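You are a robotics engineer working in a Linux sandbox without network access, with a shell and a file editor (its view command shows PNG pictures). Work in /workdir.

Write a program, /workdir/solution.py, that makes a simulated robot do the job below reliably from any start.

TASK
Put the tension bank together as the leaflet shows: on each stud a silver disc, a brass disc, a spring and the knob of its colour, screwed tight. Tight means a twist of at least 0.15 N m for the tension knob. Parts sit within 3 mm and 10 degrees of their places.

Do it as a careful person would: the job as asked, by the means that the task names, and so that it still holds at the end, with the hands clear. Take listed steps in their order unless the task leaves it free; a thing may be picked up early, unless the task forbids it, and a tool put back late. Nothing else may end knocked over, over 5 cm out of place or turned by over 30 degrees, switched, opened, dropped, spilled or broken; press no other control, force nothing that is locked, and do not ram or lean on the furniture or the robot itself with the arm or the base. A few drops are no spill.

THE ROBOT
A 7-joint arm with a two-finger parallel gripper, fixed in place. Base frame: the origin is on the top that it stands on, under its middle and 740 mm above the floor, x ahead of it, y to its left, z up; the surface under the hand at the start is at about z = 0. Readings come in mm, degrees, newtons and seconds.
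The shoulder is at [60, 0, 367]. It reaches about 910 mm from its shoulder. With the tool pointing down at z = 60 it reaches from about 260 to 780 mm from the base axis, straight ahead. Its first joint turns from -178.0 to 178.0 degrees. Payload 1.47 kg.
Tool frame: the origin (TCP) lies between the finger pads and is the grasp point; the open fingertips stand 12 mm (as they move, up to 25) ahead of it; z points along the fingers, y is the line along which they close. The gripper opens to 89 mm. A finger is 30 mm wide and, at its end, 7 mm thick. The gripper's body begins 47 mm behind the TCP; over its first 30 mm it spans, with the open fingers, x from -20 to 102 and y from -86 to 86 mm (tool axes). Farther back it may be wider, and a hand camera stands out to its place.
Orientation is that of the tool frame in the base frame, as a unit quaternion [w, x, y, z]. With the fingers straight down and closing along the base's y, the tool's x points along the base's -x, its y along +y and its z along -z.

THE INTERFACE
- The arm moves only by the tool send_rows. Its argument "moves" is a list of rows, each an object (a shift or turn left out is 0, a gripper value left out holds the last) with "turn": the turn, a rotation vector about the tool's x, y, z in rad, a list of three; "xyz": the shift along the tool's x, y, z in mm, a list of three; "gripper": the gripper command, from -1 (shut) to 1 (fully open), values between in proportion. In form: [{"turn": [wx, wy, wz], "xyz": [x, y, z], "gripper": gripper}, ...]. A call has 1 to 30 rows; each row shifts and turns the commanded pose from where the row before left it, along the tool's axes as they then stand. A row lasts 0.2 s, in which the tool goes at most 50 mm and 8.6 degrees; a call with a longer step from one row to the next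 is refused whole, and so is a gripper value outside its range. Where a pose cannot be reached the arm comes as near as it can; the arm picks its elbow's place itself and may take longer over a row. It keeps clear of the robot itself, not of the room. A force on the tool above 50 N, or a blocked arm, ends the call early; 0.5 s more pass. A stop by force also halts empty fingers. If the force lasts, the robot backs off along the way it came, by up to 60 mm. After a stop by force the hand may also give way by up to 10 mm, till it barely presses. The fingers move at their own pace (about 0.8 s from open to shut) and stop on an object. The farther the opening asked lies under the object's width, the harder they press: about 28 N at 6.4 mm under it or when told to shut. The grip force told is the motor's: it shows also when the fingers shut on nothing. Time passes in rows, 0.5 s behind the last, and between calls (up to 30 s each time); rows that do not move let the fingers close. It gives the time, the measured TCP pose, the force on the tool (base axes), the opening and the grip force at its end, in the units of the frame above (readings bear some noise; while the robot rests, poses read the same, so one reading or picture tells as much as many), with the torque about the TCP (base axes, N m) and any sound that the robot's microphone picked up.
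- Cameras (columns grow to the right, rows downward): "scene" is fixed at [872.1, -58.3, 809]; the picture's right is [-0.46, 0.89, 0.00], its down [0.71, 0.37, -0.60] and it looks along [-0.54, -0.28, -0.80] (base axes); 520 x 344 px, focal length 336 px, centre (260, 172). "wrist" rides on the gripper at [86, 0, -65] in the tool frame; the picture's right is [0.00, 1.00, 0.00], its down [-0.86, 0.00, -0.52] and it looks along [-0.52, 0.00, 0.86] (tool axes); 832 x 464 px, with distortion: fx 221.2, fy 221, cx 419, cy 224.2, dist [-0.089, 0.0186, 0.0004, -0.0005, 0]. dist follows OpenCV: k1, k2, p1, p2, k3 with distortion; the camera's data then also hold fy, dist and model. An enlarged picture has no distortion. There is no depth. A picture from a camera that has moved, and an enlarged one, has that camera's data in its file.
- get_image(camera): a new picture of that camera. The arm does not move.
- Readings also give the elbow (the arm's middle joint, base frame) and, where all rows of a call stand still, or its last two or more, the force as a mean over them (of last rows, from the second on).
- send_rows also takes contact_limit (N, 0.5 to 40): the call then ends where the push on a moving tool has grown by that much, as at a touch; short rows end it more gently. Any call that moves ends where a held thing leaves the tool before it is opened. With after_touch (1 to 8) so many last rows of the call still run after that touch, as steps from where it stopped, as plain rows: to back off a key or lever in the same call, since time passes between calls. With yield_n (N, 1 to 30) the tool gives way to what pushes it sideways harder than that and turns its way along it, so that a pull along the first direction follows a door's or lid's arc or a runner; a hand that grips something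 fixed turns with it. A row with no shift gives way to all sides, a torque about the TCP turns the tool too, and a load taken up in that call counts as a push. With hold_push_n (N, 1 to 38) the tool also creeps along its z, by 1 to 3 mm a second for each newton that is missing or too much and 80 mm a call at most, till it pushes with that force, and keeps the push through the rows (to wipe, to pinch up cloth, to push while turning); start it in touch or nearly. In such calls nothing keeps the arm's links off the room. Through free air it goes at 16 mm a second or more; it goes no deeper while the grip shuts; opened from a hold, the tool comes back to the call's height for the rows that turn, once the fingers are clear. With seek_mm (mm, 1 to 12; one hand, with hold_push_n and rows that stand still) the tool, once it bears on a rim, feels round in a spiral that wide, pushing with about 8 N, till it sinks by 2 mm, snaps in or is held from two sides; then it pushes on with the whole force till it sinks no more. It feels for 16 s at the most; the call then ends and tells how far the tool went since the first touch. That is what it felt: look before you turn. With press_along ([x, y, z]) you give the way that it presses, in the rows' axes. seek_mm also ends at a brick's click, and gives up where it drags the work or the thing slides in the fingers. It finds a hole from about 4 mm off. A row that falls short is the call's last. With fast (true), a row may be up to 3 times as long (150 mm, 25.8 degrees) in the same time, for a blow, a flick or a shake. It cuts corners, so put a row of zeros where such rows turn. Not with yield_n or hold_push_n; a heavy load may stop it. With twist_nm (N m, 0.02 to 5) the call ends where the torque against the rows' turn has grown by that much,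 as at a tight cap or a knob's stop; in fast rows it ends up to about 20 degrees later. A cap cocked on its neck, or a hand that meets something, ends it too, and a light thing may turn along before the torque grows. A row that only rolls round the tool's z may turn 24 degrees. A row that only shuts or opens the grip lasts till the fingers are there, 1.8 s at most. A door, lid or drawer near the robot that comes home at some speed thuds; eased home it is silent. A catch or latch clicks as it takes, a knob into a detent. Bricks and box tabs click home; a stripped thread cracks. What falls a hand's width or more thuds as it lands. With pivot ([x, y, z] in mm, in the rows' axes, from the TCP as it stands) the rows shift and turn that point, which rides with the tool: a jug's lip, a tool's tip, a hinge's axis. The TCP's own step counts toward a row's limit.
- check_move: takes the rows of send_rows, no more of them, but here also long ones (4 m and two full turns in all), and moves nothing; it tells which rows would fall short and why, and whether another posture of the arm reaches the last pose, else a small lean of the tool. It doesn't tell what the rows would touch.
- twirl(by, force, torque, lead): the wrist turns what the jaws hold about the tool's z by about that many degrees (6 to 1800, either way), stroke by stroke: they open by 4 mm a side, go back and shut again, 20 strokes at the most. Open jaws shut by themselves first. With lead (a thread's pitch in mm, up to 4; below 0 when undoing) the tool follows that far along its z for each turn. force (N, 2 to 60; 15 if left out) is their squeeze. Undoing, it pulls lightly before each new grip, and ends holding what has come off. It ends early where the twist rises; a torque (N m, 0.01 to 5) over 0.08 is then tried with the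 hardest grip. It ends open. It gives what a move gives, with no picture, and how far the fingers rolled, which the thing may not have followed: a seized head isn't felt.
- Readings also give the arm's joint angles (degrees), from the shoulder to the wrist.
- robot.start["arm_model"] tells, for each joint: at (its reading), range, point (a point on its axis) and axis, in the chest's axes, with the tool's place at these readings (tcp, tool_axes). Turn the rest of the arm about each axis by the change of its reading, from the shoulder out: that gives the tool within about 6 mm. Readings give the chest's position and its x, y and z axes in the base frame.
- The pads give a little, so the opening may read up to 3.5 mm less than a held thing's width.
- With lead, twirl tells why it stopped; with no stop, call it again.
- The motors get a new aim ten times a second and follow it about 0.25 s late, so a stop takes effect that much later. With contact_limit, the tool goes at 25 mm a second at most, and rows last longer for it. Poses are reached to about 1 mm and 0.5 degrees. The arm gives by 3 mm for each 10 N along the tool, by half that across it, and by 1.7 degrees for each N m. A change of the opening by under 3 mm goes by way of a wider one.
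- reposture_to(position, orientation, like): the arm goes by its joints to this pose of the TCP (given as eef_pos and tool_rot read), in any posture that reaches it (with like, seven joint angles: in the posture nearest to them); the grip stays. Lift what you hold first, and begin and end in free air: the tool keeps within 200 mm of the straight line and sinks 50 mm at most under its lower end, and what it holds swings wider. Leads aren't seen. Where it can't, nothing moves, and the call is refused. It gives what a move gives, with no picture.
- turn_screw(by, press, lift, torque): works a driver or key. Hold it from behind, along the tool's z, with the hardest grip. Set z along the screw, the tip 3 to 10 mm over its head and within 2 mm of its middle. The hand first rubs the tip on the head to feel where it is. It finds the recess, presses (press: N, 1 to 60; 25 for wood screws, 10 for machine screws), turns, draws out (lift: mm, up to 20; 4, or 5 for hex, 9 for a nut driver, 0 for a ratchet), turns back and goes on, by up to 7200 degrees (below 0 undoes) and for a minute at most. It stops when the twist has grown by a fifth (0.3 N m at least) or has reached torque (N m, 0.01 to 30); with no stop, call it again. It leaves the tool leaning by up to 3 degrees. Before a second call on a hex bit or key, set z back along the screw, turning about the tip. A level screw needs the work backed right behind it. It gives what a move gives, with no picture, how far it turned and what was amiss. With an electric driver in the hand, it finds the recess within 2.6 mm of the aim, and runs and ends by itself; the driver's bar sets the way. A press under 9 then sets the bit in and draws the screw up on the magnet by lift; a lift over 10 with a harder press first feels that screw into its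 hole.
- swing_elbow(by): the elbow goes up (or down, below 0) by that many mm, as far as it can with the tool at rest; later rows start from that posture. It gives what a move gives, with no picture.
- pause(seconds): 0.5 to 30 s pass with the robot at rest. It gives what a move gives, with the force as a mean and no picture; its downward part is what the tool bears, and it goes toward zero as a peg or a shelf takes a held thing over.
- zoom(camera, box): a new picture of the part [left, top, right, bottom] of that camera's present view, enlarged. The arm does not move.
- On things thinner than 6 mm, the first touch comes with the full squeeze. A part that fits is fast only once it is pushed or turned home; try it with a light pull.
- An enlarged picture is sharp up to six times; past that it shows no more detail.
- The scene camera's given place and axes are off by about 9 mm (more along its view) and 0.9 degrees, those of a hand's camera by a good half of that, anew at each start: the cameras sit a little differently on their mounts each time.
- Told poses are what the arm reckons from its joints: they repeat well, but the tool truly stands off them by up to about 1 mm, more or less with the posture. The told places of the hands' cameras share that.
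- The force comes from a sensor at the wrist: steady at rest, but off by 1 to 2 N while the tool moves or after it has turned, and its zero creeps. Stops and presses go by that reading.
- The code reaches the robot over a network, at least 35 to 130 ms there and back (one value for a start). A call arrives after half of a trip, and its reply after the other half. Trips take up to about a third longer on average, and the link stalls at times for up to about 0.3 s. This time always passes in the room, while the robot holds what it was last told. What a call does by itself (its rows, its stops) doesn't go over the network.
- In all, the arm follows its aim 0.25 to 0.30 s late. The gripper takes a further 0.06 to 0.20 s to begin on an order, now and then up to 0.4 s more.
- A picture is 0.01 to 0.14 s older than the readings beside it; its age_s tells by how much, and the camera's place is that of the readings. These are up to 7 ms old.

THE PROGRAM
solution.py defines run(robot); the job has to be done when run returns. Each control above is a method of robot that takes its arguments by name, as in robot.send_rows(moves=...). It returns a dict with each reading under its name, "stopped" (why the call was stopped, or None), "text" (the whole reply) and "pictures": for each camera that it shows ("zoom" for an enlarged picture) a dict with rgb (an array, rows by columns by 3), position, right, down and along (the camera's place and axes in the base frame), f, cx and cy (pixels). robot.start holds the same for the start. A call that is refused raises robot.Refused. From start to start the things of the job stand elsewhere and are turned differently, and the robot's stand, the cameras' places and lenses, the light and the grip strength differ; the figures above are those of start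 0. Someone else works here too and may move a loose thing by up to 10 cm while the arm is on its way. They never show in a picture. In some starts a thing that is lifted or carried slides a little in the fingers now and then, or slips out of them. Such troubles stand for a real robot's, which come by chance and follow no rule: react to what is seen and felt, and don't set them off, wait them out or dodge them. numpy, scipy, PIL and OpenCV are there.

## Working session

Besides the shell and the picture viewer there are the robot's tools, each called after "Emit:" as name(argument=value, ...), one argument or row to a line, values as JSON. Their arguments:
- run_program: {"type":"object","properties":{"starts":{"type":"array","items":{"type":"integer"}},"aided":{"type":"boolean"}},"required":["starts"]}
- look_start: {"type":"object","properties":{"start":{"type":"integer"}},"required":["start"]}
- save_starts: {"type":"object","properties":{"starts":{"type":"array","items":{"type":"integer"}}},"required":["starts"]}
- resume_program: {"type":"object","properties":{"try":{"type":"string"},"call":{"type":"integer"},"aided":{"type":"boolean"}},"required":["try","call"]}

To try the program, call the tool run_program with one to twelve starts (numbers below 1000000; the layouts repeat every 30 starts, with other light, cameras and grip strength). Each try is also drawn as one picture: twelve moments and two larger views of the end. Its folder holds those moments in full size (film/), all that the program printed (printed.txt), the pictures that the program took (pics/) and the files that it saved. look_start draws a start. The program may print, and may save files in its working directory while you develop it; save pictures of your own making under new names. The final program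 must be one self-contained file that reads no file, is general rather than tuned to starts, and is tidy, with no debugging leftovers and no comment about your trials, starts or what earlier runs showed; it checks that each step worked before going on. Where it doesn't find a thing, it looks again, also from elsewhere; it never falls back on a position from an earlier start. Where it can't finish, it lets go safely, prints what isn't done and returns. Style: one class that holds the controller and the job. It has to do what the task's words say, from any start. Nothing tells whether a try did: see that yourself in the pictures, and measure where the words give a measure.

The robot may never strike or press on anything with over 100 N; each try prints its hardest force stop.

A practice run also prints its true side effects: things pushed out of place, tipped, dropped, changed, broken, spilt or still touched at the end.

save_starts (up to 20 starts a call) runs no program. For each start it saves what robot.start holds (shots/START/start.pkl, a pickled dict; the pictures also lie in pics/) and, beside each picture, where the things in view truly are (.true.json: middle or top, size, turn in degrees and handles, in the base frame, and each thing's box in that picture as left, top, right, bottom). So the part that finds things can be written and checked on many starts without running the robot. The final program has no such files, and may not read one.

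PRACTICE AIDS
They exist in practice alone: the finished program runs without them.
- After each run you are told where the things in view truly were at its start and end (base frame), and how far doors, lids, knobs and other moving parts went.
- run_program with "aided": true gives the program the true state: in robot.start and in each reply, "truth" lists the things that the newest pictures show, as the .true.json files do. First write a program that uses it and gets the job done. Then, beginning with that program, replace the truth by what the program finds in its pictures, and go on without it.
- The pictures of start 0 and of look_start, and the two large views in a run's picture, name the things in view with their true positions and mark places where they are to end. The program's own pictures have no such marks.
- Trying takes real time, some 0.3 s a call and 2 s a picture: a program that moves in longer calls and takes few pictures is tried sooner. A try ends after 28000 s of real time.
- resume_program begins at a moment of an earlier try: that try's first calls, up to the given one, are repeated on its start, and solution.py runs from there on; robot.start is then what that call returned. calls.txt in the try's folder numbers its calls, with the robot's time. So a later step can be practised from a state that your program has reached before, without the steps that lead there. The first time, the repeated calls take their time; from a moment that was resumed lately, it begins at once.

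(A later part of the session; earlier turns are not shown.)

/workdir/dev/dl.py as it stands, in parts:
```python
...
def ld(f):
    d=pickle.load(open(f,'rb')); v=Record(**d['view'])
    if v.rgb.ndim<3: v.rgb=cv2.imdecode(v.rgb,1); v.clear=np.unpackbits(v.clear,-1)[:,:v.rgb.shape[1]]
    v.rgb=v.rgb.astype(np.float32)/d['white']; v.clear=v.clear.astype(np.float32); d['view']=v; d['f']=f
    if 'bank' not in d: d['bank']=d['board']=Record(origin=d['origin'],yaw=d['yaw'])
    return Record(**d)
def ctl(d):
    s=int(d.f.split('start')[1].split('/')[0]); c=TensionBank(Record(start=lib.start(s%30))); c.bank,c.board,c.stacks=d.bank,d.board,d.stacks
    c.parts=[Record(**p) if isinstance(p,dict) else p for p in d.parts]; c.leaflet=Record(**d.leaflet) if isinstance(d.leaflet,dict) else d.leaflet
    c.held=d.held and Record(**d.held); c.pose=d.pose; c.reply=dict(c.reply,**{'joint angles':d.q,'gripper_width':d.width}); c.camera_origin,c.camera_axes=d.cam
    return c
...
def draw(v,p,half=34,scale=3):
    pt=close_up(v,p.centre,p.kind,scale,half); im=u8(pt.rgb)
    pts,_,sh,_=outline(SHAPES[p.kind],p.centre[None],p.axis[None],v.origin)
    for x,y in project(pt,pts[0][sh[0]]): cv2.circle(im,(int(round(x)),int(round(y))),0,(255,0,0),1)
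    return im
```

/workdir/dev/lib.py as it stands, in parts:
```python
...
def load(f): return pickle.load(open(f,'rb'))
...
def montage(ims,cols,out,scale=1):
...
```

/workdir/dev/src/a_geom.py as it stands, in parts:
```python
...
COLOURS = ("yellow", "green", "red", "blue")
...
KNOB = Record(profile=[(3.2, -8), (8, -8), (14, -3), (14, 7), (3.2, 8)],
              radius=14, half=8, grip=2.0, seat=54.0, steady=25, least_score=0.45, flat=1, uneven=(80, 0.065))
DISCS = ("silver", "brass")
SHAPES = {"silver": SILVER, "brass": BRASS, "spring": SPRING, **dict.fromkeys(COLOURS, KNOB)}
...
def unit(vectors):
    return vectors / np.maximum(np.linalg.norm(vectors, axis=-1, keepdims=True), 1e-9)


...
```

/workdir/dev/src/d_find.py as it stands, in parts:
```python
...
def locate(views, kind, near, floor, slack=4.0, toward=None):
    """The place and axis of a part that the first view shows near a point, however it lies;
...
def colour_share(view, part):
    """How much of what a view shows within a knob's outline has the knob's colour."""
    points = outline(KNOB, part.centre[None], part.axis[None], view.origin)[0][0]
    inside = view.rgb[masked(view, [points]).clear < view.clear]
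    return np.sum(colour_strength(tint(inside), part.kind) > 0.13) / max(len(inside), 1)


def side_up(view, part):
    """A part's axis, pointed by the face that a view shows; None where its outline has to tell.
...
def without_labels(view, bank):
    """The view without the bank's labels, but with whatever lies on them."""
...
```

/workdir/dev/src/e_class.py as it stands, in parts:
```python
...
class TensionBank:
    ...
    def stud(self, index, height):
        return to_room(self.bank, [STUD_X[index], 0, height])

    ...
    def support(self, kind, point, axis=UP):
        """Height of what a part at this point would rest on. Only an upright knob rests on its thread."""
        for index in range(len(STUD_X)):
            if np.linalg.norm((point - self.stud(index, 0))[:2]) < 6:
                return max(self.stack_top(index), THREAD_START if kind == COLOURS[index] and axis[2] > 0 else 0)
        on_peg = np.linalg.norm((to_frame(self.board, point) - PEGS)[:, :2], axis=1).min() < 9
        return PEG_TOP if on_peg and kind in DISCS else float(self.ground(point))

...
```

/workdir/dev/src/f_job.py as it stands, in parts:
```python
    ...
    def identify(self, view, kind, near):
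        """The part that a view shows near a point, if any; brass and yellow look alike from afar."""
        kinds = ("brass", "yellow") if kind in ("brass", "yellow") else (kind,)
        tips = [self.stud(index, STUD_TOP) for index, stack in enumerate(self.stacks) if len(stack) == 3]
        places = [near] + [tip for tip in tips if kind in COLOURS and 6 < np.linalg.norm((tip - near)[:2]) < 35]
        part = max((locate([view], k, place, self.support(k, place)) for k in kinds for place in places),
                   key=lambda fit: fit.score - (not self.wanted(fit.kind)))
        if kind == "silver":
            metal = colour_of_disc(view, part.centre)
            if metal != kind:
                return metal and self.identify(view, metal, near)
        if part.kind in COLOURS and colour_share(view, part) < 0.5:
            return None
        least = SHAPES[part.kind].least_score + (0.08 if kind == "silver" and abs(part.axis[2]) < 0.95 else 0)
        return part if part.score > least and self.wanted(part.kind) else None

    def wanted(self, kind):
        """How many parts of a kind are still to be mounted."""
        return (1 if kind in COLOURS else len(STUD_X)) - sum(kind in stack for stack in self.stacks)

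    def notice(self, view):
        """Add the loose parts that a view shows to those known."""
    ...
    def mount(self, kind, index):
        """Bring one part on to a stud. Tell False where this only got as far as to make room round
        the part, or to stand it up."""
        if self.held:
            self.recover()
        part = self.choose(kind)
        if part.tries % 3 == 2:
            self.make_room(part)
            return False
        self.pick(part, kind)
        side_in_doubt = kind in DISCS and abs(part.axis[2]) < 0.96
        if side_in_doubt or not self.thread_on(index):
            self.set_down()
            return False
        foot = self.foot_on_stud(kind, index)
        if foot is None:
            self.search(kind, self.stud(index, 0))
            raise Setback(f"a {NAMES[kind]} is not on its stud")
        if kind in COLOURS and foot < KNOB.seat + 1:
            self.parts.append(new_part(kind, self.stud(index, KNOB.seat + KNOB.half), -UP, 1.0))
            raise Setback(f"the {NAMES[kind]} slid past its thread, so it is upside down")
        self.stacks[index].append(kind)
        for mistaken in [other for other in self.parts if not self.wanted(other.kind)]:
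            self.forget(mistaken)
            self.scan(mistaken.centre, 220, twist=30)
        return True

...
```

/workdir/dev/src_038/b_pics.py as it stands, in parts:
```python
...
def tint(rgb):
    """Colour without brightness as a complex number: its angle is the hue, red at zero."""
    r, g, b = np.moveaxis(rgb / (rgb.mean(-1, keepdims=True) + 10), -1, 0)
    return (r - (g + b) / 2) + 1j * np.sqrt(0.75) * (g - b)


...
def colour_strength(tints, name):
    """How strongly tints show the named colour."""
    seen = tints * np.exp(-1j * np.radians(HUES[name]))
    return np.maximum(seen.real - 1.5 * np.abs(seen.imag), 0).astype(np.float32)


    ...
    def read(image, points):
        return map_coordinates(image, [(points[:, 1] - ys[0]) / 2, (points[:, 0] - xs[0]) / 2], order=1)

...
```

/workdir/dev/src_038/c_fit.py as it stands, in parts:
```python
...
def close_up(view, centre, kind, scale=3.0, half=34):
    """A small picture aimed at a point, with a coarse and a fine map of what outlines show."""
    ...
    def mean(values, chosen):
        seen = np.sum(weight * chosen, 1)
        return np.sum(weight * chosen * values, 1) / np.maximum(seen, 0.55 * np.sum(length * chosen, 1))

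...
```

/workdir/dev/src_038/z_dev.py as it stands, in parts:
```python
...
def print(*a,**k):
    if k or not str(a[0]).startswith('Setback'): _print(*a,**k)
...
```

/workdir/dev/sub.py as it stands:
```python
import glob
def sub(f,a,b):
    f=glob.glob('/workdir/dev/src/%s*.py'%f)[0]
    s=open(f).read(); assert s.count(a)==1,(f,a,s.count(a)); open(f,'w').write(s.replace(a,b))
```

```bash
cd /workdir; for s in 2030 2031 2032; do echo "=== $s"; grep "^INVERT\|^SIDE\|^LIED\|^MOUNT\|^SETBACK\|^A \|^SITS\|^HOLE\|^DRAG" runs/039_start$s/log.txt | sed 's/TRUE.*tilt/T/' | cut -c1-110; done
```

```text
=== 2030
MOUNT silver 1
A silver [185.5 419.8 18.5] ax[0.00 0.00 1.00] s0.76 T 0
SIDE silver 51 [0.00 0.00 1.00]
HOLE silver 1 [0.00 0.00]
SITS silver 0.5 views 1 [0.40 0.40]
MOUNT brass 1
A brass [640.4 419.1 18.5] ax[0.00 0.00 1.00] s0.70 T 0
SIDE brass 9 [0.00 0.00 1.00]
HOLE brass 1 [0.00 0.00]
SITS brass -0.2 views 1 [0.63 0.63]
INVERT spring
A spring [453.4 420.9 16.0] ax[0.00 0.00 1.00] s0.66 T 0
A spring [453.4 421.2 16.0] ax[0.00 0.00 1.00] s0.66 T 0
INVERT spring
A spring [588.0 195.3 16.0] ax[0.00 0.00 1.00] s0.51 T 0
A spring [587.8 195.3 16.0] ax[0.00 0.00 1.00] s0.51 T 0
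INVERT spring
A spring [567.8 188.5 16.0] ax[-0.00 -0.00 -1.00] s0.54 T 180
INVERTED spring
MOUNT spring 1
A spring [567.4 188.8 16.0] ax[-0.00 -0.00 -1.00] s5.00 T 180
MOUNT spring 1
A spring [402.6 450.7 16.0] ax[0.00 0.00 1.00] s0.63 T 0
HOLE spring 1 [0.00 0.00]
SITS spring -0.2 views 1 [0.54 0.54]
INVERT green
A green [587.3 453.3 16.0] ax[0.00 0.00 1.00] s0.52 T 0
A green [587.7 453.4 16.0] ax[0.00 0.00 1.00] s0.52 T 0
SIDE green 17 [0.00 0.00 1.00]
INVERT green
A green [656.9 181.8 22.0] ax[-0.95 -0.31 -0.02] s0.46 T 90
A green [657.2 182.0 22.0] ax[-0.95 -0.32 -0.01] s0.46 T 90
INVERT green
A green [652.3 184.6 16.0] ax[0.00 0.00 1.00] s0.57 T 180
INVERTED green
MOUNT green 1
A green [652.3 184.7 16.0] ax[0.00 0.00 1.00] s5.00 T 180
SIDE green 124 [-0.00 -0.00 -1.00]
LIED
SETBACK <run_path>.Setback: cannot see how a green knob lies in the fingers
MOUNT green 1
A green [652.2 185.6 16.0] ax[0.00 0.00 1.00] s0.60 T 180
SIDE green 125 [-0.00 -0.00 -1.00]
MOUNT green 1
A green [659.8 174.6 22.0] ax[0.95 0.31 -0.03] s0.46 T 90
MOUNT green 1
A green [652.4 183.6 16.0] ax[0.00 0.00 1.00] s0.57 T 0
SIDE green 13 [0.00 0.00 1.00]
HOLE green 1 [0.00 0.00]
SITS green 5.9 views 1 [0.53 0.57]
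INVERT red
A red [395.3 207.4 16.0] ax[0.00 0.00 1.00] s0.73 T 0
A red [395.4 207.4 16.0] ax[0.00 0.00 1.00] s0.73 T 0
SIDE red 13 [0.00 0.00 1.00]
INVERT red
A red [645.0 251.0 16.0] ax[0.00 0.00 1.00] s0.70 T 0
A red [645.3 251.0 16.0] ax[0.00 0.00 1.00] s0.70 T 0
SIDE red 13 [0.00 0.00 1.00]
INVERT red
A red [480.9 209.1 22.0] ax[0.89 0.46 -0.03] s0.63 T 90
A red [481.1 208.8 22.0] ax[0.89 0.46 -0.02] s0.63 T 90
INVERT red
A red [473.2 212.7 16.0] ax[0.00 0.00 1.00] s0.78 T 180
INVERTED red
MOUNT red 2
A red [473.4 212.6 16.0] ax[0.00 0.00 1.00] s5.00 T 180
SIDE red 88 [-0.00 -0.00 -1.00]
MOUNT red 2
A red [624.8 248.6 22.0] ax[0.92 0.40 -0.02] s0.62 T 90
MOUNT red 2
A red [622.5 244.1 16.0] ax[0.00 0.00 1.00] s0.67 T 0
SIDE red 13 [0.00 0.00 1.00]
HOLE red 2 [-1.00 -0.50]
SITS red 6.2 views 1 [0.66 0.69]
INVERT blue
A blue [797.5 235.4 16.0] ax[0.00 0.00 1.00] s0.69 T 0
A blue [797.2 235.5 16.0] ax[0.00 0.00 1.00] s0.69 T 0
SIDE blue 14 [0.00 0.00 1.00]
INVERT blue
A blue [475.6 209.5 22.0] ax[0.89 0.45 -0.05] s0.57 T 90
A blue [475.7 209.5 22.0] ax[0.89 0.46 -0.03] s0.57 T 90
INVERT blue
A blue [473.8 214.9 16.0] ax[0.00 0.00 1.00] s0.73 T 180
INVERTED blue
MOUNT blue 3
A blue [473.5 215.6 16.0] ax[0.00 0.00 1.00] s5.00 T 180
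SIDE blue 88 [-0.00 -0.00 -1.00]
MOUNT blue 3
A blue [659.2 179.2 22.0] ax[0.94 0.33 -0.05] s0.54 T 90
MOUNT blue 3
A blue [652.6 185.5 16.0] ax[0.00 0.00 1.00] s0.56 T 0
SIDE blue 12 [0.00 0.00 1.00]
HOLE blue 3 [-1.50 -0.25]
SITS blue 6.1 views 1 [0.58 0.61]
INVERT yellow
A yellow [457.3 124.7 8.0] ax[0.00 0.00 1.00] s0.64 T 0
A yellow [457.3 124.4 8.0] ax[0.00 0.00 1.00] s0.64 T 0
SIDE yellow 8 [0.00 0.00 1.00]
INVERT yellow
A yellow [675.4 191.9 16.0] ax[0.00 0.00 1.00] s0.68 T 0
A yellow [675.1 192.0 16.0] ax[0.00 0.00 1.00] s0.68 T 0
SIDE yellow 9 [0.00 0.00 1.00]
INVERT yellow
A yellow [476.5 216.8 22.0] ax[0.88 0.47 -0.06] s0.65 T 90
A yellow [476.6 216.8 22.0] ax[0.88 0.48 -0.06] s0.65 T 90
INVERT yellow
A yellow [472.9 213.9 16.0] ax[0.00 0.00 1.00] s0.75 T 180
INVERTED yellow
MOUNT yellow 0
A yellow [472.8 214.1 16.0] ax[0.00 0.00 1.00] s5.00 T 180
SIDE yellow 81 [-0.00 -0.00 -1.00]
MOUNT yellow 0
A yellow [659.0 177.0 22.0] ax[0.94 0.32 -0.05] s0.63 T 90
MOUNT yellow 0
A yellow [652.2 184.8 16.0] ax[0.00 0.00 1.00] s0.65 T 0
SIDE yellow 9 [0.00 0.00 1.00]
HOLE yellow 1 [0.00 0.00]
SITS yellow 4.9 views 1 [0.68 0.70]
=== 2031
MOUNT silver 0
A silver [185.3 419.8 18.5] ax[0.00 0.00 1.00] s0.72 T 0
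SIDE silver 53 [0.00 0.00 1.00]
HOLE silver 1 [0.00 0.00]
SITS silver 0.9 views 1 [0.33 0.33]
MOUNT brass 0
A brass [640.2 419.6 18.5] ax[0.00 0.00 1.00] s0.68 T 0
SIDE brass 8 [0.00 0.00 1.00]
HOLE brass 1 [0.00 0.00]
SITS brass -0.4 views 1 [0.58 0.57]
INVERT spring
A spring [484.8 447.5 16.0] ax[0.00 0.00 1.00] s0.73 T 0
A spring [485.1 447.7 16.0] ax[0.00 0.00 1.00] s0.73 T 0
INVERT spring
A spring [468.5 145.3 16.0] ax[0.00 0.00 1.00] s0.64 T 0
A spring [469.3 145.5 16.0] ax[0.00 0.00 1.00] s0.64 T 0
INVERT spring
A spring [500.4 228.3 16.0] ax[0.00 0.00 1.00] s0.55 T 0
A spring [500.6 228.8 16.0] ax[0.00 0.00 1.00] s0.55 T 0
INVERT spring
A spring [516.5 224.7 16.4] ax[0.92 -0.31 -0.23] s0.64 T 101
A spring [517.0 225.0 16.4] ax[0.92 -0.30 -0.23] s0.64 T 101
MOUNT spring 0
A spring [513.2 131.4 8.0] ax[0.00 0.00 1.00] s0.64 T 0
HOLE spring 1 [0.00 0.00]
SITS spring -0.1 views 1 [0.49 0.49]
INVERT yellow
A yellow [677.8 291.6 16.0] ax[0.00 0.00 1.00] s0.79 T 0
A yellow [678.1 291.4 16.0] ax[0.00 0.00 1.00] s0.79 T 0
SIDE yellow 4 [0.00 0.00 1.00]
INVERT yellow
A yellow [387.4 216.6 22.0] ax[0.83 0.55 -0.06] s0.66 T 90
A yellow [386.9 216.3 22.0] ax[0.83 0.56 -0.06] s0.66 T 90
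INVERT yellow
A yellow [384.3 184.6 16.0] ax[0.00 0.00 1.00] s0.80 T 180
INVERTED yellow
MOUNT yellow 0
A yellow [384.4 184.7 16.0] ax[0.00 0.00 1.00] s5.00 T 180
SIDE yellow 93 [-0.00 -0.00 -1.00]
LIED
HOLE yellow 1 [0.00 0.00]
SITS yellow -2.3 views 1 [0.36 0.36]
SETBACK <run_path>.Setback: the yellow knob slid past its thread, so it is upside down
MOUNT yellow 0
A brass [348.2 335.7 60.5] ax[0.32 -0.37 0.87] s1.00 T 180
SETBACK <run_path>.Setback: what looked like a yellow knob is a brass disc
MOUNT yellow 0
A brass [705.2 419.0 18.5] ax[0.00 0.00 1.00] s0.64 T 0
SETBACK <run_path>.Setback: what looked like a yellow knob is a brass disc
MOUNT yellow 0
A brass [639.8 354.4 18.5] ax[0.00 0.00 1.00] s0.64 T 0
SETBACK <run_path>.Setback: what looked like a yellow knob is a brass disc
MOUNT yellow 0
A brass [705.2 354.8 18.5] ax[0.00 0.00 1.00] s0.63 T 0
SETBACK <run_path>.Setback: what looked like a yellow knob is a brass disc
MOUNT yellow 0
A brass [705.0 354.6 18.5] ax[0.00 0.00 1.00] s0.63 T 0
SETBACK <run_path>.Setback: what looked like a yellow knob is a brass disc
MOUNT yellow 0
A brass [705.0 354.7 18.5] ax[0.00 0.00 1.00] s0.63 T 0
DRAG brass [705.0 354.7 18.5] ax[0.00 0.00 1.00] s0.63
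SETBACK <run_path>.Setback: found no way to slide a brass disc
MOUNT yellow 0
A brass [705.2 354.7 18.5] ax[0.00 0.00 1.00] s0.63 T 0
SETBACK <run_path>.Setback: what looked like a yellow knob is a brass disc
MOUNT yellow 0
A brass [705.2 354.7 18.5] ax[0.00 0.00 1.00] s0.63 T 0
SETBACK <run_path>.Setback: what looked like a yellow knob is a brass disc
MOUNT yellow 0
A brass [705.2 354.7 18.5] ax[0.00 0.00 1.00] s0.63 T 0
DRAG brass [705.2 354.7 18.5] ax[0.00 0.00 1.00] s0.63
SETBACK <run_path>.Setback: found no way to slide a brass disc
MOUNT yellow 0
A brass [705.2 354.7 18.5] ax[0.00 0.00 1.00] s0.63 T 0
SETBACK <run_path>.Setback: what looked like a yellow knob is a brass disc
MOUNT yellow 0
A brass [705.2 354.6 18.5] ax[0.00 0.00 1.00] s0.63 T 0
SETBACK <run_path>.Setback: what looked like a yellow knob is a brass disc
MOUNT yellow 0
A brass [705.2 354.7 18.5] ax[0.00 0.00 1.00] s0.63 T 0
DRAG brass [705.2 354.7 18.5] ax[0.00 0.00 1.00] s0.63
SETBACK <run_path>.Setback: found no way to slide a brass disc
=== 2032
MOUNT silver 1
A silver [357.3 236.8 18.5] ax[0.00 0.00 1.00] s0.71 T 0
SIDE silver 45 [0.00 0.00 1.00]
HOLE silver 3 [-1.25 0.50]
SITS silver 0.2 views 1 [0.41 0.41]
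MOUNT brass 1
A brass [679.0 -85.1 18.5] ax[0.00 0.00 1.00] s0.70 T 0
SIDE brass 6 [0.00 0.00 1.00]
HOLE brass 2 [-0.75 0.75]
SITS brass -0.5 views 1 [0.61 0.61]
INVERT spring
A spring [591.2 49.0 16.0] ax[0.00 0.00 1.00] s0.67 T 0
A spring [591.0 49.1 16.0] ax[0.00 0.00 1.00] s0.67 T 0
INVERT spring
A spring [548.5 -238.9 18.4] ax[-0.93 0.34 -0.14] s0.50 T 101
A spring [548.2 -238.8 16.4] ax[-0.92 0.35 -0.16] s0.50 T 101
INVERT spring
A spring [559.3 -245.1 18.4] ax[-0.95 0.26 -0.15] s0.54 T 101
A spring [559.3 -246.0 16.4] ax[-0.94 0.27 -0.19] s0.54 T 101
INVERT spring
A spring [359.4 -92.2 16.0] ax[0.00 0.00 1.00] s0.63 T 0
A spring [359.4 -92.0 16.0] ax[0.00 0.00 1.00] s0.63 T 0
MOUNT spring 1
A spring [190.2 -10.4 8.0] ax[0.00 0.00 1.00] s0.58 T 0
MOUNT spring 1
A spring [502.8 -187.1 16.0] ax[0.00 0.00 1.00] s0.51 T 0
HOLE spring 1 [0.00 0.00]
SITS spring -0.2 views 1 [0.53 0.53]
INVERT green
A green [617.0 -176.7 16.0] ax[0.00 0.00 1.00] s0.63 T 0
A green [616.9 -176.4 16.0] ax[0.00 0.00 1.00] s0.63 T 0
SIDE green 9 [0.00 0.00 1.00]
INVERT green
A green [499.9 -228.4 16.0] ax[0.00 0.00 1.00] s0.61 T 0
A green [500.2 -227.9 16.0] ax[0.00 0.00 1.00] s0.61 T 0
SIDE green 7 [0.00 0.00 1.00]
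INVERT green
A green [293.8 306.0 23.3] ax[-0.58 -0.82 0.04] s0.50 T 90
A green [294.1 306.2 23.3] ax[-0.58 -0.82 0.03] s0.50 T 90
INVERT green
A green [479.1 -224.0 16.0] ax[0.00 0.00 1.00] s0.59 T 180
INVERTED green
MOUNT green 1
A green [479.2 -223.9 16.0] ax[0.00 0.00 1.00] s5.00 T 180
SIDE green 151 [-0.00 -0.00 -1.00]
LIED
SETBACK <run_path>.Setback: cannot see how a green knob lies in the fingers
MOUNT green 1
A green [289.3 309.8 16.0] ax[0.00 0.00 1.00] s0.56 T 180
SIDE green 99 [-0.00 -0.00 -1.00]
MOUNT green 1
A green [291.0 307.2 22.0] ax[0.60 0.80 -0.04] s0.46 T 90
MOUNT green 1
A green [479.1 -222.9 16.0] ax[0.00 0.00 1.00] s0.64 T 0
SIDE green 9 [0.00 0.00 1.00]
HOLE green 1 [0.00 0.00]
SITS green 5.8 views 1 [0.54 0.58]
INVERT red
A red [628.9 -318.8 16.0] ax[0.00 0.00 1.00] s0.77 T 0
A red [629.1 -318.3 16.0] ax[0.00 0.00 1.00] s0.77 T 0
SIDE red 8 [0.00 0.00 1.00]
INVERT red
A red [589.3 -326.5 22.0] ax[0.85 -0.52 -0.02] s0.61 T 90
A red [589.1 -326.3 22.0] ax[0.85 -0.52 -0.03] s0.61 T 90
INVERT red
A red [590.2 -327.0 16.0] ax[0.00 0.00 1.00] s0.79 T 180
INVERTED red
MOUNT red 2
A red [590.5 -326.9 16.0] ax[0.00 0.00 1.00] s5.00 T 180
SIDE red 154 [-0.00 -0.00 -1.00]
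MOUNT red 2
A red [593.5 -325.3 22.0] ax[-0.81 0.58 0.02] s0.63 T 90
MOUNT red 2
A red [588.3 -325.9 16.0] ax[0.00 0.00 1.00] s0.62 T 0
SIDE red 7 [0.00 0.00 1.00]
HOLE red 2 [-1.25 0.00]
SITS red 6.0 views 1 [0.67 0.69]
INVERT blue
A blue [481.6 -300.7 8.0] ax[0.00 0.00 1.00] s0.69 T 0
A blue [481.7 -300.5 8.0] ax[0.00 0.00 1.00] s0.69 T 0
SIDE blue 7 [0.00 0.00 1.00]
INVERT blue
A blue [608.8 -332.9 16.0] ax[0.00 0.00 1.00] s0.51 T 0
A blue [608.2 -332.6 16.0] ax[0.00 0.00 1.00] s0.51 T 0
SIDE blue 7 [0.00 0.00 1.00]
INVERT blue
A blue [567.3 -304.9 22.0] ax[0.86 -0.51 -0.05] s0.54 T 90
A blue [567.7 -305.1 22.0] ax[0.86 -0.51 -0.03] s0.54 T 90
INVERT blue
A blue [588.9 -326.2 16.0] ax[0.00 0.00 1.00] s0.72 T 180
INVERTED blue
MOUNT blue 3
A blue [589.0 -326.4 16.0] ax[0.00 0.00 1.00] s5.00 T 180
SIDE blue 140 [-0.00 -0.00 -1.00]
MOUNT blue 3
A blue [589.3 -327.2 22.0] ax[-0.86 0.52 -0.04] s0.50 T 90
MOUNT blue 3
A blue [588.4 -326.8 16.0] ax[0.00 0.00 1.00] s0.53 T 0
SIDE blue 7 [0.00 0.00 1.00]
HOLE blue 1 [0.00 0.00]
SITS blue 6.2 views 1 [0.62 0.65]
INVERT yellow
A yellow [790.5 -178.3 16.0] ax[0.00 0.00 1.00] s0.72 T 0
A yellow [790.6 -178.3 16.0] ax[0.00 0.00 1.00] s0.72 T 0
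SIDE yellow 8 [0.00 0.00 1.00]
INVERT yellow
A yellow [567.6 -304.2 22.0] ax[0.86 -0.51 -0.06] s0.62 T 90
A yellow [567.7 -304.5 22.0] ax[0.86 -0.51 -0.04] s0.62 T 90
INVERT yellow
A yellow [588.8 -325.8 16.0] ax[0.00 0.00 1.00] s0.78 T 180
INVERTED yellow
MOUNT yellow 0
A yellow [588.7 -326.0 16.0] ax[0.00 0.00 1.00] s5.00 T 180
SIDE yellow 105 [-0.00 -0.00 -1.00]
MOUNT yellow 0
A yellow [588.2 -331.3 22.0] ax[-0.84 0.55 -0.05] s0.56 T 90
MOUNT yellow 0
A yellow [589.2 -326.5 16.0] ax[0.00 0.00 1.00] s0.63 T 0
SIDE yellow 6 [0.00 0.00 1.00]
HOLE yellow 2 [-1.00 -0.50]
SITS yellow 5.9 views 1 [0.68 0.71]
```

```bash
cd /workdir; grep -v "^  #\|^  check" runs/020_start110/log.txt | grep -B9 -A3 "^SITS [a-z]* 0.7 " | cut -c1-200 | tail -16; grep -v "^  #\|^  check" runs/039_start2031/log.txt | grep -A16 "^LIED" | cut -c1-200
```

```text
A yellow [365.2 363.9 38.8] ax[-0.35 0.57 0.74] s0.69 TRUE tension knob d[-0.2 0.1 1.2] tilt 43
GRASP yellow [365.2 363.9 38.8] ax[-0.35 0.57 0.74] s0.69 [360.1 377.3 57.8 110.0 -15.0] 38 True TRUE tension knob d[-0.2 0.1 1.2] tilt 43
 pic 128 pick [360 377 96 110 -15]
GRASP yellow [365.3 363.9 39.5] ax[-0.35 0.59 0.73] s0.69 [360.2 377.3 58.5 110.0 -15.0] 46 False TRUE tension knob d[-0.3 0.1 0.5] tilt 43
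 pic 129 thread_on [345 333 138 49 28]
HOLD yellow [-8.8 0.0 22.7] ax[0.47 -0.00 -0.88] s0.00 -> yellow [-8.9 0.2 22.8] ax[0.44 -0.06 -0.89] s0.00 [0.54 0.41 0.39 0.29 0.23 0.49 0.40 0.37 0.30 0.21 0.47 0.43 0.34 0.28 0.20] TRUE tension kn
SHIFT True [1, 2] [0.95 0.34 0.00] total [0.2 0.4 0.0] 0.00
HOLE yellow 1 [0.00 0.00]
 pic 130 foot_on_stud [346 334 137 49 28]
SITS yellow 0.7 views 1 [0.55 0.56]
 pic 131 tighten [348 336 126 119 -0]
SHIFT True [3] [-0.09 0.40 0.00] total [0.1 0.8 0.0] 0.00
 pic 132 foot_on_stud [348 336 126 119 -0]
LIED
GRASP yellow [384.4 184.7 16.0] ax[0.00 0.00 1.00] s5.00 [383.0 184.0 35.7 29.7 5.1] 46 True TRUE tension knob d[-0.4 0.3 0.0] tilt 180
 pic 61 pick [383 184 74 30 5]
GRASP yellow [386.5 185.8 16.0] ax[0.00 0.00 1.00] s5.00 [385.1 185.0 35.7 29.7 5.1] 46 False TRUE tension knob d[-2.5 -0.8 0.0] tilt 180
 pic 62 thread_on [347 332 132 49 5]
HOLD yellow [0.6 0.0 19.7] ax[0.09 0.00 -1.00] s0.00 -> yellow [-1.2 0.5 22.6] ax[0.09 -0.00 -1.00] s0.00 [0.41 0.31 0.33 0.31 0.38 0.42 0.32 0.31 0.30 0.38 0.40 0.34 0.30 0.32 0.36] TRUE tension knob
SHIFT True [0, 1, 2] [0.16 -0.19 0.00] total [-0.0 -0.4 0.0] 0.00
HOLE yellow 1 [0.00 0.00]
 pic 63 foot_on_stud [347 335 136 49 5]
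SITS yellow -2.3 views 1 [0.36 0.36]
SETBACK <run_path>.Setback: the yellow knob slid past its thread, so it is upside down
MOUNT yellow 0
 pic 64 examine [318 294 178 49 5]
 pic 65 examine [351 339 188 109 -20]
 pic 66 examine [350 331 188 -11 -20]
A brass [348.2 335.7 60.5] ax[0.32 -0.37 0.87] s1.00 TRUE tension knob d[-1.2 -0.7 1.5] tilt 180
SETBACK <run_path>.Setback: what looked like a yellow knob is a brass disc
```

```bash
cd /workdir; cat > dev/t_inv.py <<'E'
exec(open('dev/dl.py').read())
ims=[]
for f,kind in [('runs/020_start110/v130.pkl','yellow'),('runs/020_start110/v132.pkl','yellow')]+[('runs/039_start2031/v%03d.pkl'%n,'yellow') for n in (63,64,65,66)]:
    d=ld(f); C=ctl(d); C.stacks=[['silver','brass','spring'] for _ in range(4)]
    u=[t for t in d.truth if 'knob' in t['name'] and np.linalg.norm((np.array(t['centre'])-C.stud(0,0))[:2])<5]
    print(f,d.tag,u and (u[0]['centre'],u[0]['tilt']))
    p=C.identify(without_labels(d.view,C.bank),kind,C.stud(0,62))
    q=locate([d.view],kind,C.stud(0,62),60.)
    print('  identify',p and (p.kind,p.centre,p.axis,round(p.score,2),side_up(d.view,p)),'| locate',q.centre,q.axis,round(q.score,2), 'share %.2f'%colour_share(d.view,q))
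    ims.append(draw(d.view,q,34,5))
montage(ims,6,'dev/m.png')
E
python3 dev/t_inv.py
```

```text
runs/020_start110/v130.pkl foot_on_stud ([348.0, 335.0, 68.0], 0)
  identify ('yellow', array([348.05, 334.46,  68.  ]), array([-0., -0.,  1.]), 0.56, array([-0., -0.,  1.])) | locate [348.06 334.5   68.  ] [ 0. -0.  1.] 0.56 share 0.98
runs/020_start110/v132.pkl foot_on_stud ([348.0, 335.0, 68.0], 0)
  identify ('yellow', array([348.16, 335.57,  68.  ]), array([0., 0., 1.]), 0.67, array([0., 0., 1.])) | locate [348.17 335.56  68.  ] [0. 0. 1.] 0.66 share 0.99
runs/039_start2031/v063.pkl foot_on_stud ([347.0, 335.0, 62.0], 180)
  identify None | locate [349.73 338.05  68.  ] [-0.  0.  1.] 0.33 share 0.90
runs/039_start2031/v064.pkl examine ([347.0, 335.0, 62.0], 180)
  identify ('yellow', array([349.58, 336.81,  68.  ]), array([ 0., -0.,  1.]), 0.53, array([-0.,  0., -1.])) | locate [349.58 336.81  68.  ] [ 0. -0.  1.] 0.53 share 0.96
runs/039_start2031/v065.pkl examine ([347.0, 335.0, 62.0], 180)
  identify ('yellow', array([345.64, 339.34,  75.33]), array([-0.48,  0.75, -0.46]), 0.46, None) | locate [343.95 339.47  75.33] [-0.07  0.88 -0.46] 0.45 share 0.92
runs/039_start2031/v066.pkl examine ([347.0, 335.0, 62.0], 180)
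  identify ('yellow', array([351.65, 334.22,  68.  ]), array([-0.,  0., -1.]), 0.47, array([-0.,  0., -1.])) | locate [351.65 334.22  68.  ] [-0. -0. -1.] 0.47 share 0.95
```

View /workdir/dev/m.png

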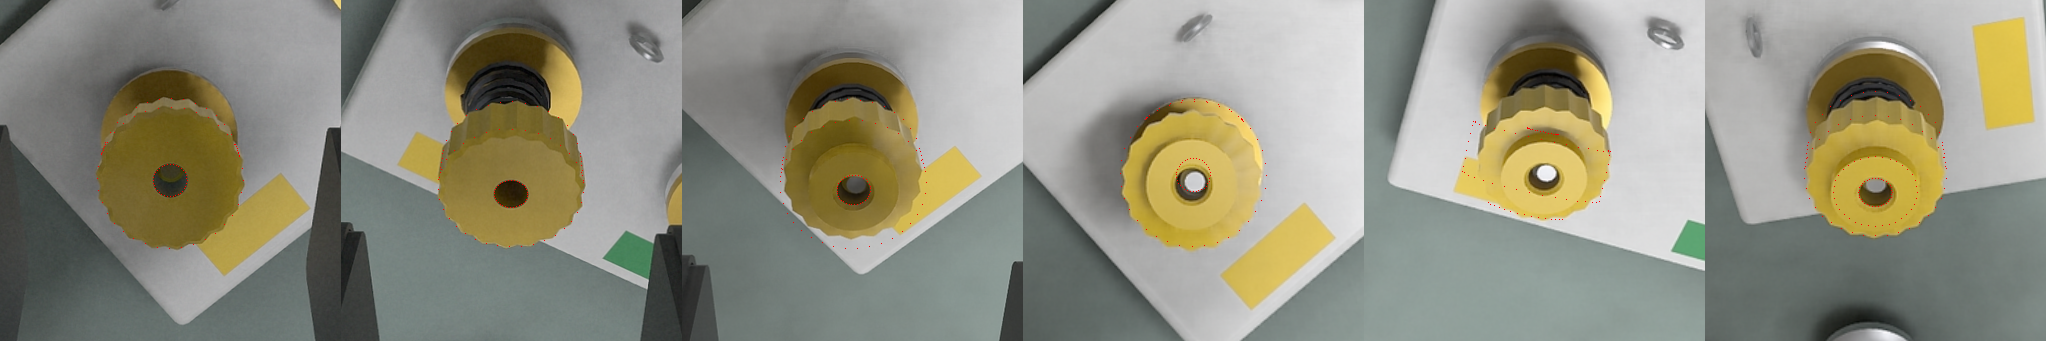

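```bash
cd /workdir; grep -h "^FOUND" runs/039*/log.txt runs/028*/log.txt runs/030*/log.txt runs/020*/log.txt | grep "green" | cut -c1-120; echo; grep -h "^FOUND" runs/039*/log.txt | awk '{print $2}' | sort -n | uniq -c; cat > dev/t_gr.py <<'E'
exec(open('dev/dl.py').read())
# every view of a green knob lying on its side or leaning
for f in sorted(glob.glob('runs/039*/v*.pkl')+glob.glob('runs/028_start110/v*.pkl')+glob.glob('runs/028_start68/v*.pkl')+glob.glob('runs/030_start1015/v*.pkl')):
    d=pickle.load(open(f,'rb'))
    if d['tag'] not in ('scan','examine','pick') or not d['truth']: continue
    for u in d['truth']:
        if 'knob' in u['name'] and 60<(u.get('tilt') or 0)<150:
            D=ld(f); c=np.array(u['centre'],float)
            pt=close_up(D.view,c,'silver',1.,6)
            if pt.clear.mean()<.9 or unit(D.view.origin-c)[2]<.62: continue
            tn=tint(pt.rgb); kind=max(COLOURS,key=lambda k:colour_strength(tn,k).mean())
            if kind!='green': continue
            C=ctl(D); q=locate([D.view],kind,c,C.support(kind,c))
            print(f[5:],D.tag,'dist %.0f'%np.linalg.norm(D.view.origin-c),q.centre-c,q.axis,'%.2f'%q.score,'share %.2f'%colour_share(D.view,q))
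E
python3 dev/t_gr.py
```

```text
FOUND 6 green [657.7 181.8 23.3] ax[-0.96 -0.25 -0.15] s0.46
FOUND 1 green [652.7 184.9 16.0] ax[-0.00 0.00 1.00] s0.57
FOUND 1 green [652.1 186.1 16.0] ax[0.00 0.00 1.00] s0.60
FOUND 6 green [660.4 174.9 22.0] ax[0.95 0.31 0.00] s0.46
FOUND 6 green [652.5 184.4 16.0] ax[-0.00 -0.00 1.00] s0.57
FOUND 2 green [500.8 -228.4 16.0] ax[-0.00 -0.00 1.00] s0.61
FOUND 1 green [293.2 307.9 22.0] ax[-0.57 -0.82 -0.01] s0.50
FOUND 1 green [478.8 -223.9 16.0] ax[0.00 -0.00 1.00] s0.59
FOUND 1 green [289.2 310.2 16.0] ax[0.00 0.00 1.00] s0.56
FOUND 1 green [291.3 308.7 22.0] ax[0.61 0.79 -0.02] s0.46
FOUND 2 green [479.4 -222.5 16.0] ax[0.00 0.00 1.00] s0.64
FOUND 2 green [371.7 57.1 16.0] ax[-0.00 0.00 1.00] s0.54
FOUND 1 green [486.8 484.4 13.6] ax[-0.06 -0.85 0.52] s0.64
FOUND 2 green [571.4 188.4 22.0] ax[-0.98 -0.21 0.00] s0.51
FOUND 2 green [571.5 184.5 16.0] ax[-0.00 0.00 1.00] s0.63
FOUND 3 green [323.1 -335.2 62.0] ax[0.00 0.00 1.00] s0.50
FOUND 13 green [169.1 265.6 23.3] ax[-0.30 -0.96 0.01] s0.52
FOUND 2 green [451.7 187.7 16.0] ax[-0.00 -0.00 1.00] s0.64
FOUND 1 green [341.8 297.4 42.0] ax[-0.41 -0.91 0.05] s0.46
FOUND 1 green [579.9 248.1 16.0] ax[0.00 -0.00 1.00] s0.47
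FOUND 2 green [564.0 185.6 16.0] ax[-0.00 0.00 1.00] s0.61
FOUND 5 green [503.8 -29.9 68.0] ax[0.00 0.00 1.00] s1.00
FOUND 5 green [503.8 -29.9 68.0] ax[0.00 0.00 1.00] s1.00
FOUND 5 green [503.8 -29.9 68.0] ax[0.00 0.00 1.00] s1.00
FOUND 5 green [503.8 -29.9 68.0] ax[0.00 0.00 1.00] s1.00
FOUND 5 green [503.8 -29.9 68.0] ax[0.00 0.00 1.00] s1.00
FOUND 5 green [503.8 -29.9 68.0] ax[0.00 0.00 1.00] s1.00
FOUND 5 green [503.8 -29.9 68.0] ax[0.00 0.00 1.00] s1.00
FOUND 5 green [503.8 -29.9 68.0] ax[0.00 0.00 1.00] s1.00
FOUND 5 green [503.8 -29.9 68.0] ax[0.00 0.00 1.00] s1.00
FOUND 5 green [493.0 -15.2 43.3] ax[0.31 -0.83 -0.46] s0.46
FOUND 5 green [503.8 -29.9 68.0] ax[0.00 0.00 1.00] s1.00
FOUND 5 green [503.8 -29.9 68.0] ax[0.00 0.00 1.00] s1.00
FOUND 5 green [503.8 -29.9 68.0] ax[0.00 0.00 1.00] s1.00
FOUND 5 green [503.8 -29.9 68.0] ax[0.00 0.00 1.00] s1.00
FOUND 5 green [503.8 -29.9 68.0] ax[0.00 0.00 1.00] s1.00
FOUND 5 green [503.8 -29.9 68.0] ax[0.00 0.00 1.00] s1.00
FOUND 5 green [491.3 -17.1 43.3] ax[0.64 -0.59 -0.49] s0.45
FOUND 3 green [371.0 -312.7 42.0] ax[0.08 0.99 0.12] s0.55
FOUND 2 green [529.1 -212.3 16.0] ax[0.00 -0.00 1.00] s0.56
FOUND 1 green [414.1 280.4 22.0] ax[-0.00 -1.00 0.07] s0.52
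FOUND 2 green [436.8 180.4 16.0] ax[-0.00 0.00 1.00] s0.62
FOUND 1 green [412.0 299.9 22.0] ax[-0.01 1.00 -0.03] s0.63
FOUND 1 green [412.5 300.2 22.0] ax[0.01 1.00 -0.02] s0.61
FOUND 1 green [412.4 299.9 22.0] ax[0.00 1.00 -0.04] s0.62
FOUND 1 green [453.1 -15.1 38.8] ax[0.01 0.16 0.99] s0.51

     44 1
      5 2
      3 6
028_start110/v082.pkl scan dist 293 [-0.22  2.36 -2.38] [-0.05 -0.86  0.51] 0.64 share 0.97
028_start110/v083.pkl examine dist 173 [ 0.14 -0.97 -2.64] [ 0.09  0.72 -0.69] 0.52 share 0.98
028_start110/v084.pkl examine dist 174 [ 1.33 -1.35 -2.64] [ 0.11  0.71 -0.69] 0.49 share 0.98
028_start110/v085.pkl examine dist 173 [-2.15 -0.41 -2.64] [ 0.06  0.72 -0.69] 0.48 share 0.99
028_start110/v086.pkl examine dist 221 [ 0.75 -0.33 -2.64] [ 0.11  0.71 -0.69] 0.56 share 0.98
028_start110/v087.pkl pick dist 159 [-1.03  2.36 -5.18] [-0.   -0.63  0.78] 0.51 share 0.96
028_start110/v088.pkl scan dist 246 [ 0.03 -1.23 -0.  ] [-0.98 -0.21 -0.  ] 0.44 share 0.96
028_start110/v089.pkl scan dist 246 [ 0.4  -1.58  0.  ] [-0.98 -0.21  0.  ] 0.51 share 0.96
028_start110/v090.pkl examine dist 175 [-0.65 -1.29  0.  ] [-0.98 -0.21 -0.03] 0.48 share 0.98
028_start110/v091.pkl examine dist 175 [ 0.3  -1.25 -0.  ] [-0.97 -0.23 -0.02] 0.47 share 0.97
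028_start110/v092.pkl examine dist 176 [-0.57 -0.87  0.  ] [-0.98 -0.18 -0.03] 0.50 share 0.99
028_start110/v093.pkl examine dist 225 [-0.45 -0.97  0.  ] [-0.98 -0.19  0.03] 0.54 share 1.00
028_start110/v094.pkl pick dist 163 [ 0.28 -1.45  0.  ] [-0.98 -0.19 -0.05] 0.58 share 0.97
028_start68/v135.pkl scan dist 261 [-0.19 -0.7   0.  ] [-0.3  -0.96  0.01] 0.51 share 0.97
028_start68/v136.pkl examine dist 176 [-0.37 -0.65 -0.  ] [-0.31 -0.95 -0.03] 0.50 share 0.97
028_start68/v137.pkl examine dist 175 [ 0.82 -0.8  -0.  ] [-0.28 -0.96 -0.03] 0.49 share 0.98
028_start68/v138.pkl examine dist 177 [-0.58 -0.18 -0.  ] [-0.34 -0.94 -0.04] 0.47 share 0.97
028_start68/v139.pkl examine dist 227 [-0.32 -1.95  0.  ] [0.36 0.92 0.17] 0.54 share 0.98
028_start68/v140.pkl pick dist 153 [-0.1  -0.88 -0.  ] [-0.31 -0.95 -0.04] 0.56 share 0.99
028_start68/v141.pkl pick dist 168 [-0.16 -0.36 -0.  ] [-0.3  -0.95 -0.06] 0.49 share 0.99
030_start1015/v109.pkl scan dist 248 [-0.3  -1.62  0.  ] [-0.4  -0.92  0.06] 0.44 share 0.94
030_start1015/v110.pkl examine dist 174 [-0.09 -1.59 -0.  ] [-0.39 -0.92  0.01] 0.47 share 0.95
030_start1015/v111.pkl examine dist 175 [-0.94 -5.08 -0.  ] [-0.48 -0.81  0.34] 0.39 share 0.95
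030_start1015/v112.pkl examine dist 175 [ 0.05 -1.5   0.  ] [-0.37 -0.93 -0.01] 0.50 share 0.95
030_start1015/v113.pkl examine dist 175 [ 0.64 -1.02  0.  ] [-0.4  -0.91 -0.02] 0.54 share 0.99
030_start1015/v114.pkl pick dist 154 [ 0.64 -0.8   0.  ] [-0.39 -0.92 -0.01] 0.48 share 0.98
039_start2030/v046.pkl scan dist 247 [-0.8   0.12  0.  ] [-0.96 -0.29  0.06] 0.44 share 0.99
039_start2030/v051.pkl scan dist 206 [0.81 0.18 0.  ] [-0.96 -0.24 -0.15] 0.46 share 0.97
039_start2030/v052.pkl examine dist 176 [-0.61 -0.   -0.  ] [-0.95 -0.3   0.04] 0.48 share 0.98
039_start2030/v053.pkl examine dist 176 [-0.15 -0.11 -0.  ] [-0.95 -0.31 -0.02] 0.51 share 0.98
039_start2030/v054.pkl examine dist 177 [-0.36 -0.11  0.  ] [-0.96 -0.29 -0.02] 0.52 share 0.99
039_start2030/v055.pkl examine dist 175 [0.65 0.14 0.  ] [-0.94 -0.31 -0.12] 0.48 share 0.98
039_start2030/v056.pkl examine dist 175 [-0.85  0.15 -0.  ] [-0.95 -0.3   0.04] 0.48 share 0.98
039_start2030/v057.pkl examine dist 175 [ 0.24 -0.08 -0.  ] [-0.95 -0.31 -0.01] 0.50 share 0.98
039_start2030/v058.pkl examine dist 176 [-0.31 -0.16  0.  ] [-0.96 -0.29 -0.02] 0.50 share 0.99
039_start2030/v059.pkl examine dist 174 [ 0.61  0.22 -0.  ] [-0.94 -0.32 -0.14] 0.49 share 0.98
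039_start2030/v060.pkl pick dist 136 [-0.29 -0.17  0.  ] [-0.95 -0.32 -0.04] 0.50 share 0.99
039_start2030/v069.pkl scan dist 247 [0.29 0.12 0.  ] [ 0.94  0.33 -0.  ] 0.39 share 0.97
039_start2030/v074.pkl scan dist 204 [ 0.4  -0.05  0.  ] [0.95 0.31 0.  ] 0.46 share 0.98
039_start2030/v075.pkl examine dist 175 [-0.18 -0.4   0.  ] [ 0.95  0.31 -0.03] 0.58 share 0.97
039_start2030/v076.pkl examine dist 174 [ 0.58 -0.61  0.  ] [0.95 0.32 0.02] 0.55 share 0.99
039_start2030/v077.pkl examine dist 176 [-0.09 -0.19 -0.  ] [0.95 0.31 0.02] 0.54 share 0.99
039_start2030/v078.pkl examine dist 175 [ 0.59 -0.59  0.  ] [ 0.95  0.31 -0.01] 0.53 share 0.98
039_start2030/v079.pkl pick dist 144 [ 0.42 -0.19  0.  ] [ 0.96  0.29 -0.  ] 0.61 share 0.99
039_start2032/v057.pkl scan dist 246 [-0.67  0.85 -0.  ] [-0.57 -0.82 -0.01] 0.50 share 0.99
039_start2032/v058.pkl examine dist 175 [-0.71 -0.65 -0.  ] [-0.59 -0.81  0.05] 0.53 share 0.98
039_start2032/v059.pkl examine dist 176 [-0.52 -0.33 -0.  ] [-0.6  -0.8   0.04] 0.53 share 0.98
039_start2032/v060.pkl examine dist 174 [ 0.53 -0.11  1.33] [-0.63 -0.77 -0.1 ] 0.53 share 0.97
039_start2032/v061.pkl examine dist 225 [-0.17 -0.48  0.  ] [-0.57 -0.82  0.04] 0.53 share 1.00
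039_start2032/v062.pkl examine dist 176 [-0.54 -0.66  0.  ] [-0.59 -0.81  0.03] 0.53 share 0.98
039_start2032/v063.pkl examine dist 176 [-0.42 -0.33  0.  ] [-0.6  -0.8   0.02] 0.51 share 0.97
039_start2032/v064.pkl examine dist 177 [ 0.42 -0.15  1.33] [-0.61 -0.79 -0.1 ] 0.51 share 0.98
039_start2032/v065.pkl examine dist 227 [ 0.13 -0.24 -0.  ] [-0.58 -0.82  0.04] 0.53 share 1.00
039_start2032/v066.pkl pick dist 153 [-0.12  0.12  0.  ] [-0.57 -0.82 -0.05] 0.55 share 0.99
039_start2032/v075.pkl scan dist 247 [ 0.32  0.62 -0.  ] [ 0.61  0.79 -0.02] 0.46 share 0.99
039_start2032/v076.pkl examine dist 176 [ 0.06 -0.81 -0.  ] [ 0.6   0.8  -0.04] 0.61 share 0.97
039_start2032/v077.pkl pick dist 154 [0.35 0.04 0.  ] [0.61 0.8  0.01] 0.68 share 0.99
```

```bash
cd /workdir; python3 - <<'E'
exec(open('/workdir/dev/sub.py').read())
sub('a_geom','uneven=(80, 0.065)','uneven=(80, 0.055)')
sub('f_job','foot < KNOB.seat + 1:','foot < KNOB.seat:')
sub('f_job','''        if part.kind in COLOURS and colour_share(view, part) < 0.5:
            return None
        least = SHAPES[part.kind].least_score + (0.08 if kind == "silver" and abs(part.axis[2]) < 0.95 else 0)
        return part if part.score > least and self.wanted(part.kind) else None
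''','''        least = SHAPES[part.kind].least_score + (0.08 if kind == "silver" and abs(part.axis[2]) < 0.95 else 0)
        share = colour_share(view, part) if part.kind in COLOURS else 1.0
        if kind == "green" and share > 0.9:
            least -= 0.09  # its outline stands out little from the green mat
        return part if part.score > least and share > 0.5 and self.wanted(part.kind) else None
''')
E
cat > dev/t_gr2.py <<'E'
exec(open('dev/dl.py').read())
import sys
_ls=likely_spots
def likely_spots(a,b): return [s for s in _ls(a,b) if s[0]=='green']
n=0;ok=0
for f in sorted(glob.glob('runs/028*/v*.pkl')+glob.glob('runs/030*/v*.pkl'))[int(sys.argv[1])::2]:
    d=pickle.load(open(f,'rb'))
    if d['tag']!='scan' or not d['truth']: continue
    D=ld(f); C=ctl(D); C.parts=[]; C.notice(D.view); n+=1
    for p in C.parts:
        u=min(D.truth,key=lambda u:np.linalg.norm(np.array(u['centre'])-p.centre)); e=np.linalg.norm(np.array(u['centre'])-p.centre)
        if e>8 or 'knob' not in u['name'] or p.score<.45: print(f[5:],p.centre,p.axis,'%.2f'%p.score,u['name'],'%.0f'%e,u.get('tilt'),flush=True)
        else: ok+=1
print(n,ok)
E
export OMP_NUM_THREADS=1; time (timeout 400 python3 dev/t_gr2.py 0 & timeout 400 python3 dev/t_gr2.py 1; wait)
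```

```text
028_start1030/v106.pkl [372.56  57.31  16.  ] [-0.  0.  1.] 0.38 tension knob 1 0
028_start110/v088.pkl [571.05 188.71  22.  ] [-0.98 -0.21 -0.  ] 0.45 tension knob 1 90
028_start110/v095.pkl [570.52 186.61  16.  ] [ 0. -0.  1.] 0.45 tension knob 1 0
028_start117/v023.pkl [ 513.34 -267.84   16.  ] [-0. -0.  1.] 0.38 tension knob 1 0
028_start117/v052.pkl [ 515.22 -266.49   18.82] [-0.14 -0.01  0.99] 0.40 tension knob 4 0
028_start121/v080.pkl [589.35  20.77  16.  ] [ 0. -0.  1.] 0.44 tension knob 1 0
028_start71/v011.pkl [481.28 233.65  18.82] [ 0.01 -0.14  0.99] 0.43 tension knob 3 0
028_start71/v029.pkl [481.8  231.44  16.  ] [ 0. -0.  1.] 0.42 tension knob 1 0
028_start68/v142.pkl [452.39 188.18  16.  ] [0. 0. 1.] 0.43 tension knob 0 0
028_start71/v073.pkl [482.25 231.92  16.  ] [ 0. -0.  1.] 0.42 tension knob 1 0
028_start71/v079.pkl [482.7  232.24  16.  ] [-0.  0.  1.] 0.44 tension knob 0 0
028_start71/v034.pkl [481.5  231.23  16.  ] [ 0. -0.  1.] 0.44 tension knob 1 0
028_start71/v085.pkl [480.48 232.43  16.  ] [0. 0. 1.] 0.42 tension knob 1 0
028_start71/v066.pkl [480.29 230.52  16.  ] [0. 0. 1.] 0.43 tension knob 1 0
028_start73/v037.pkl [354.04 251.45  16.  ] [-0. -0.  1.] 0.41 tension knob 1 0
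028_start90/v013.pkl [ 160.35 -163.28   16.  ] [0. 0. 1.] 0.40 tension knob 2 0
030_start1006/v065.pkl [539.28 321.07  16.  ] [-0. -0.  1.] 0.40 tension knob 1 0
030_start1012/v056.pkl [ 616.11 -175.65   18.82] [ 0.15 -0.01  0.99] 0.44 tension knob 3 0
030_start1046/v035.pkl [261.1  445.22  16.  ] [-0. -0.  1.] 0.40 tension knob 0 0
030_start1046/v045.pkl [261.38 445.5   16.  ] [-0. -0.  1.] 0.41 tension knob 1 0
030_start1046/v052.pkl [261.12 445.29  16.  ] [-0. -0.  1.] 0.44 tension knob 0 0
030_start117/v067.pkl [ 513.88 -266.38   16.  ] [0. 0. 1.] 0.42 tension knob 1 0
030_start71/v011.pkl [481.07 233.96  18.82] [ 0.05 -0.13  0.99] 0.44 tension knob 4 0
030_start71/v041.pkl [480.99 233.56  18.82] [-0.01 -0.19  0.98] 0.40 tension knob 3 0
030_start71/v073.pkl [481.2  231.78  16.  ] [ 0. -0.  1.] 0.37 tension knob 1 0
030_start73/v080.pkl [564.01 185.44  16.  ] [0. 0. 1.] 0.42 tension knob 0 0
030_start90/v013.pkl [ 159.89 -164.33   18.82] [0.05 0.12 0.99] 0.41 tension knob 4 0
230 99
234 107
real	3m43.965s
user	7m5.532s
sys	0m11.187s
```

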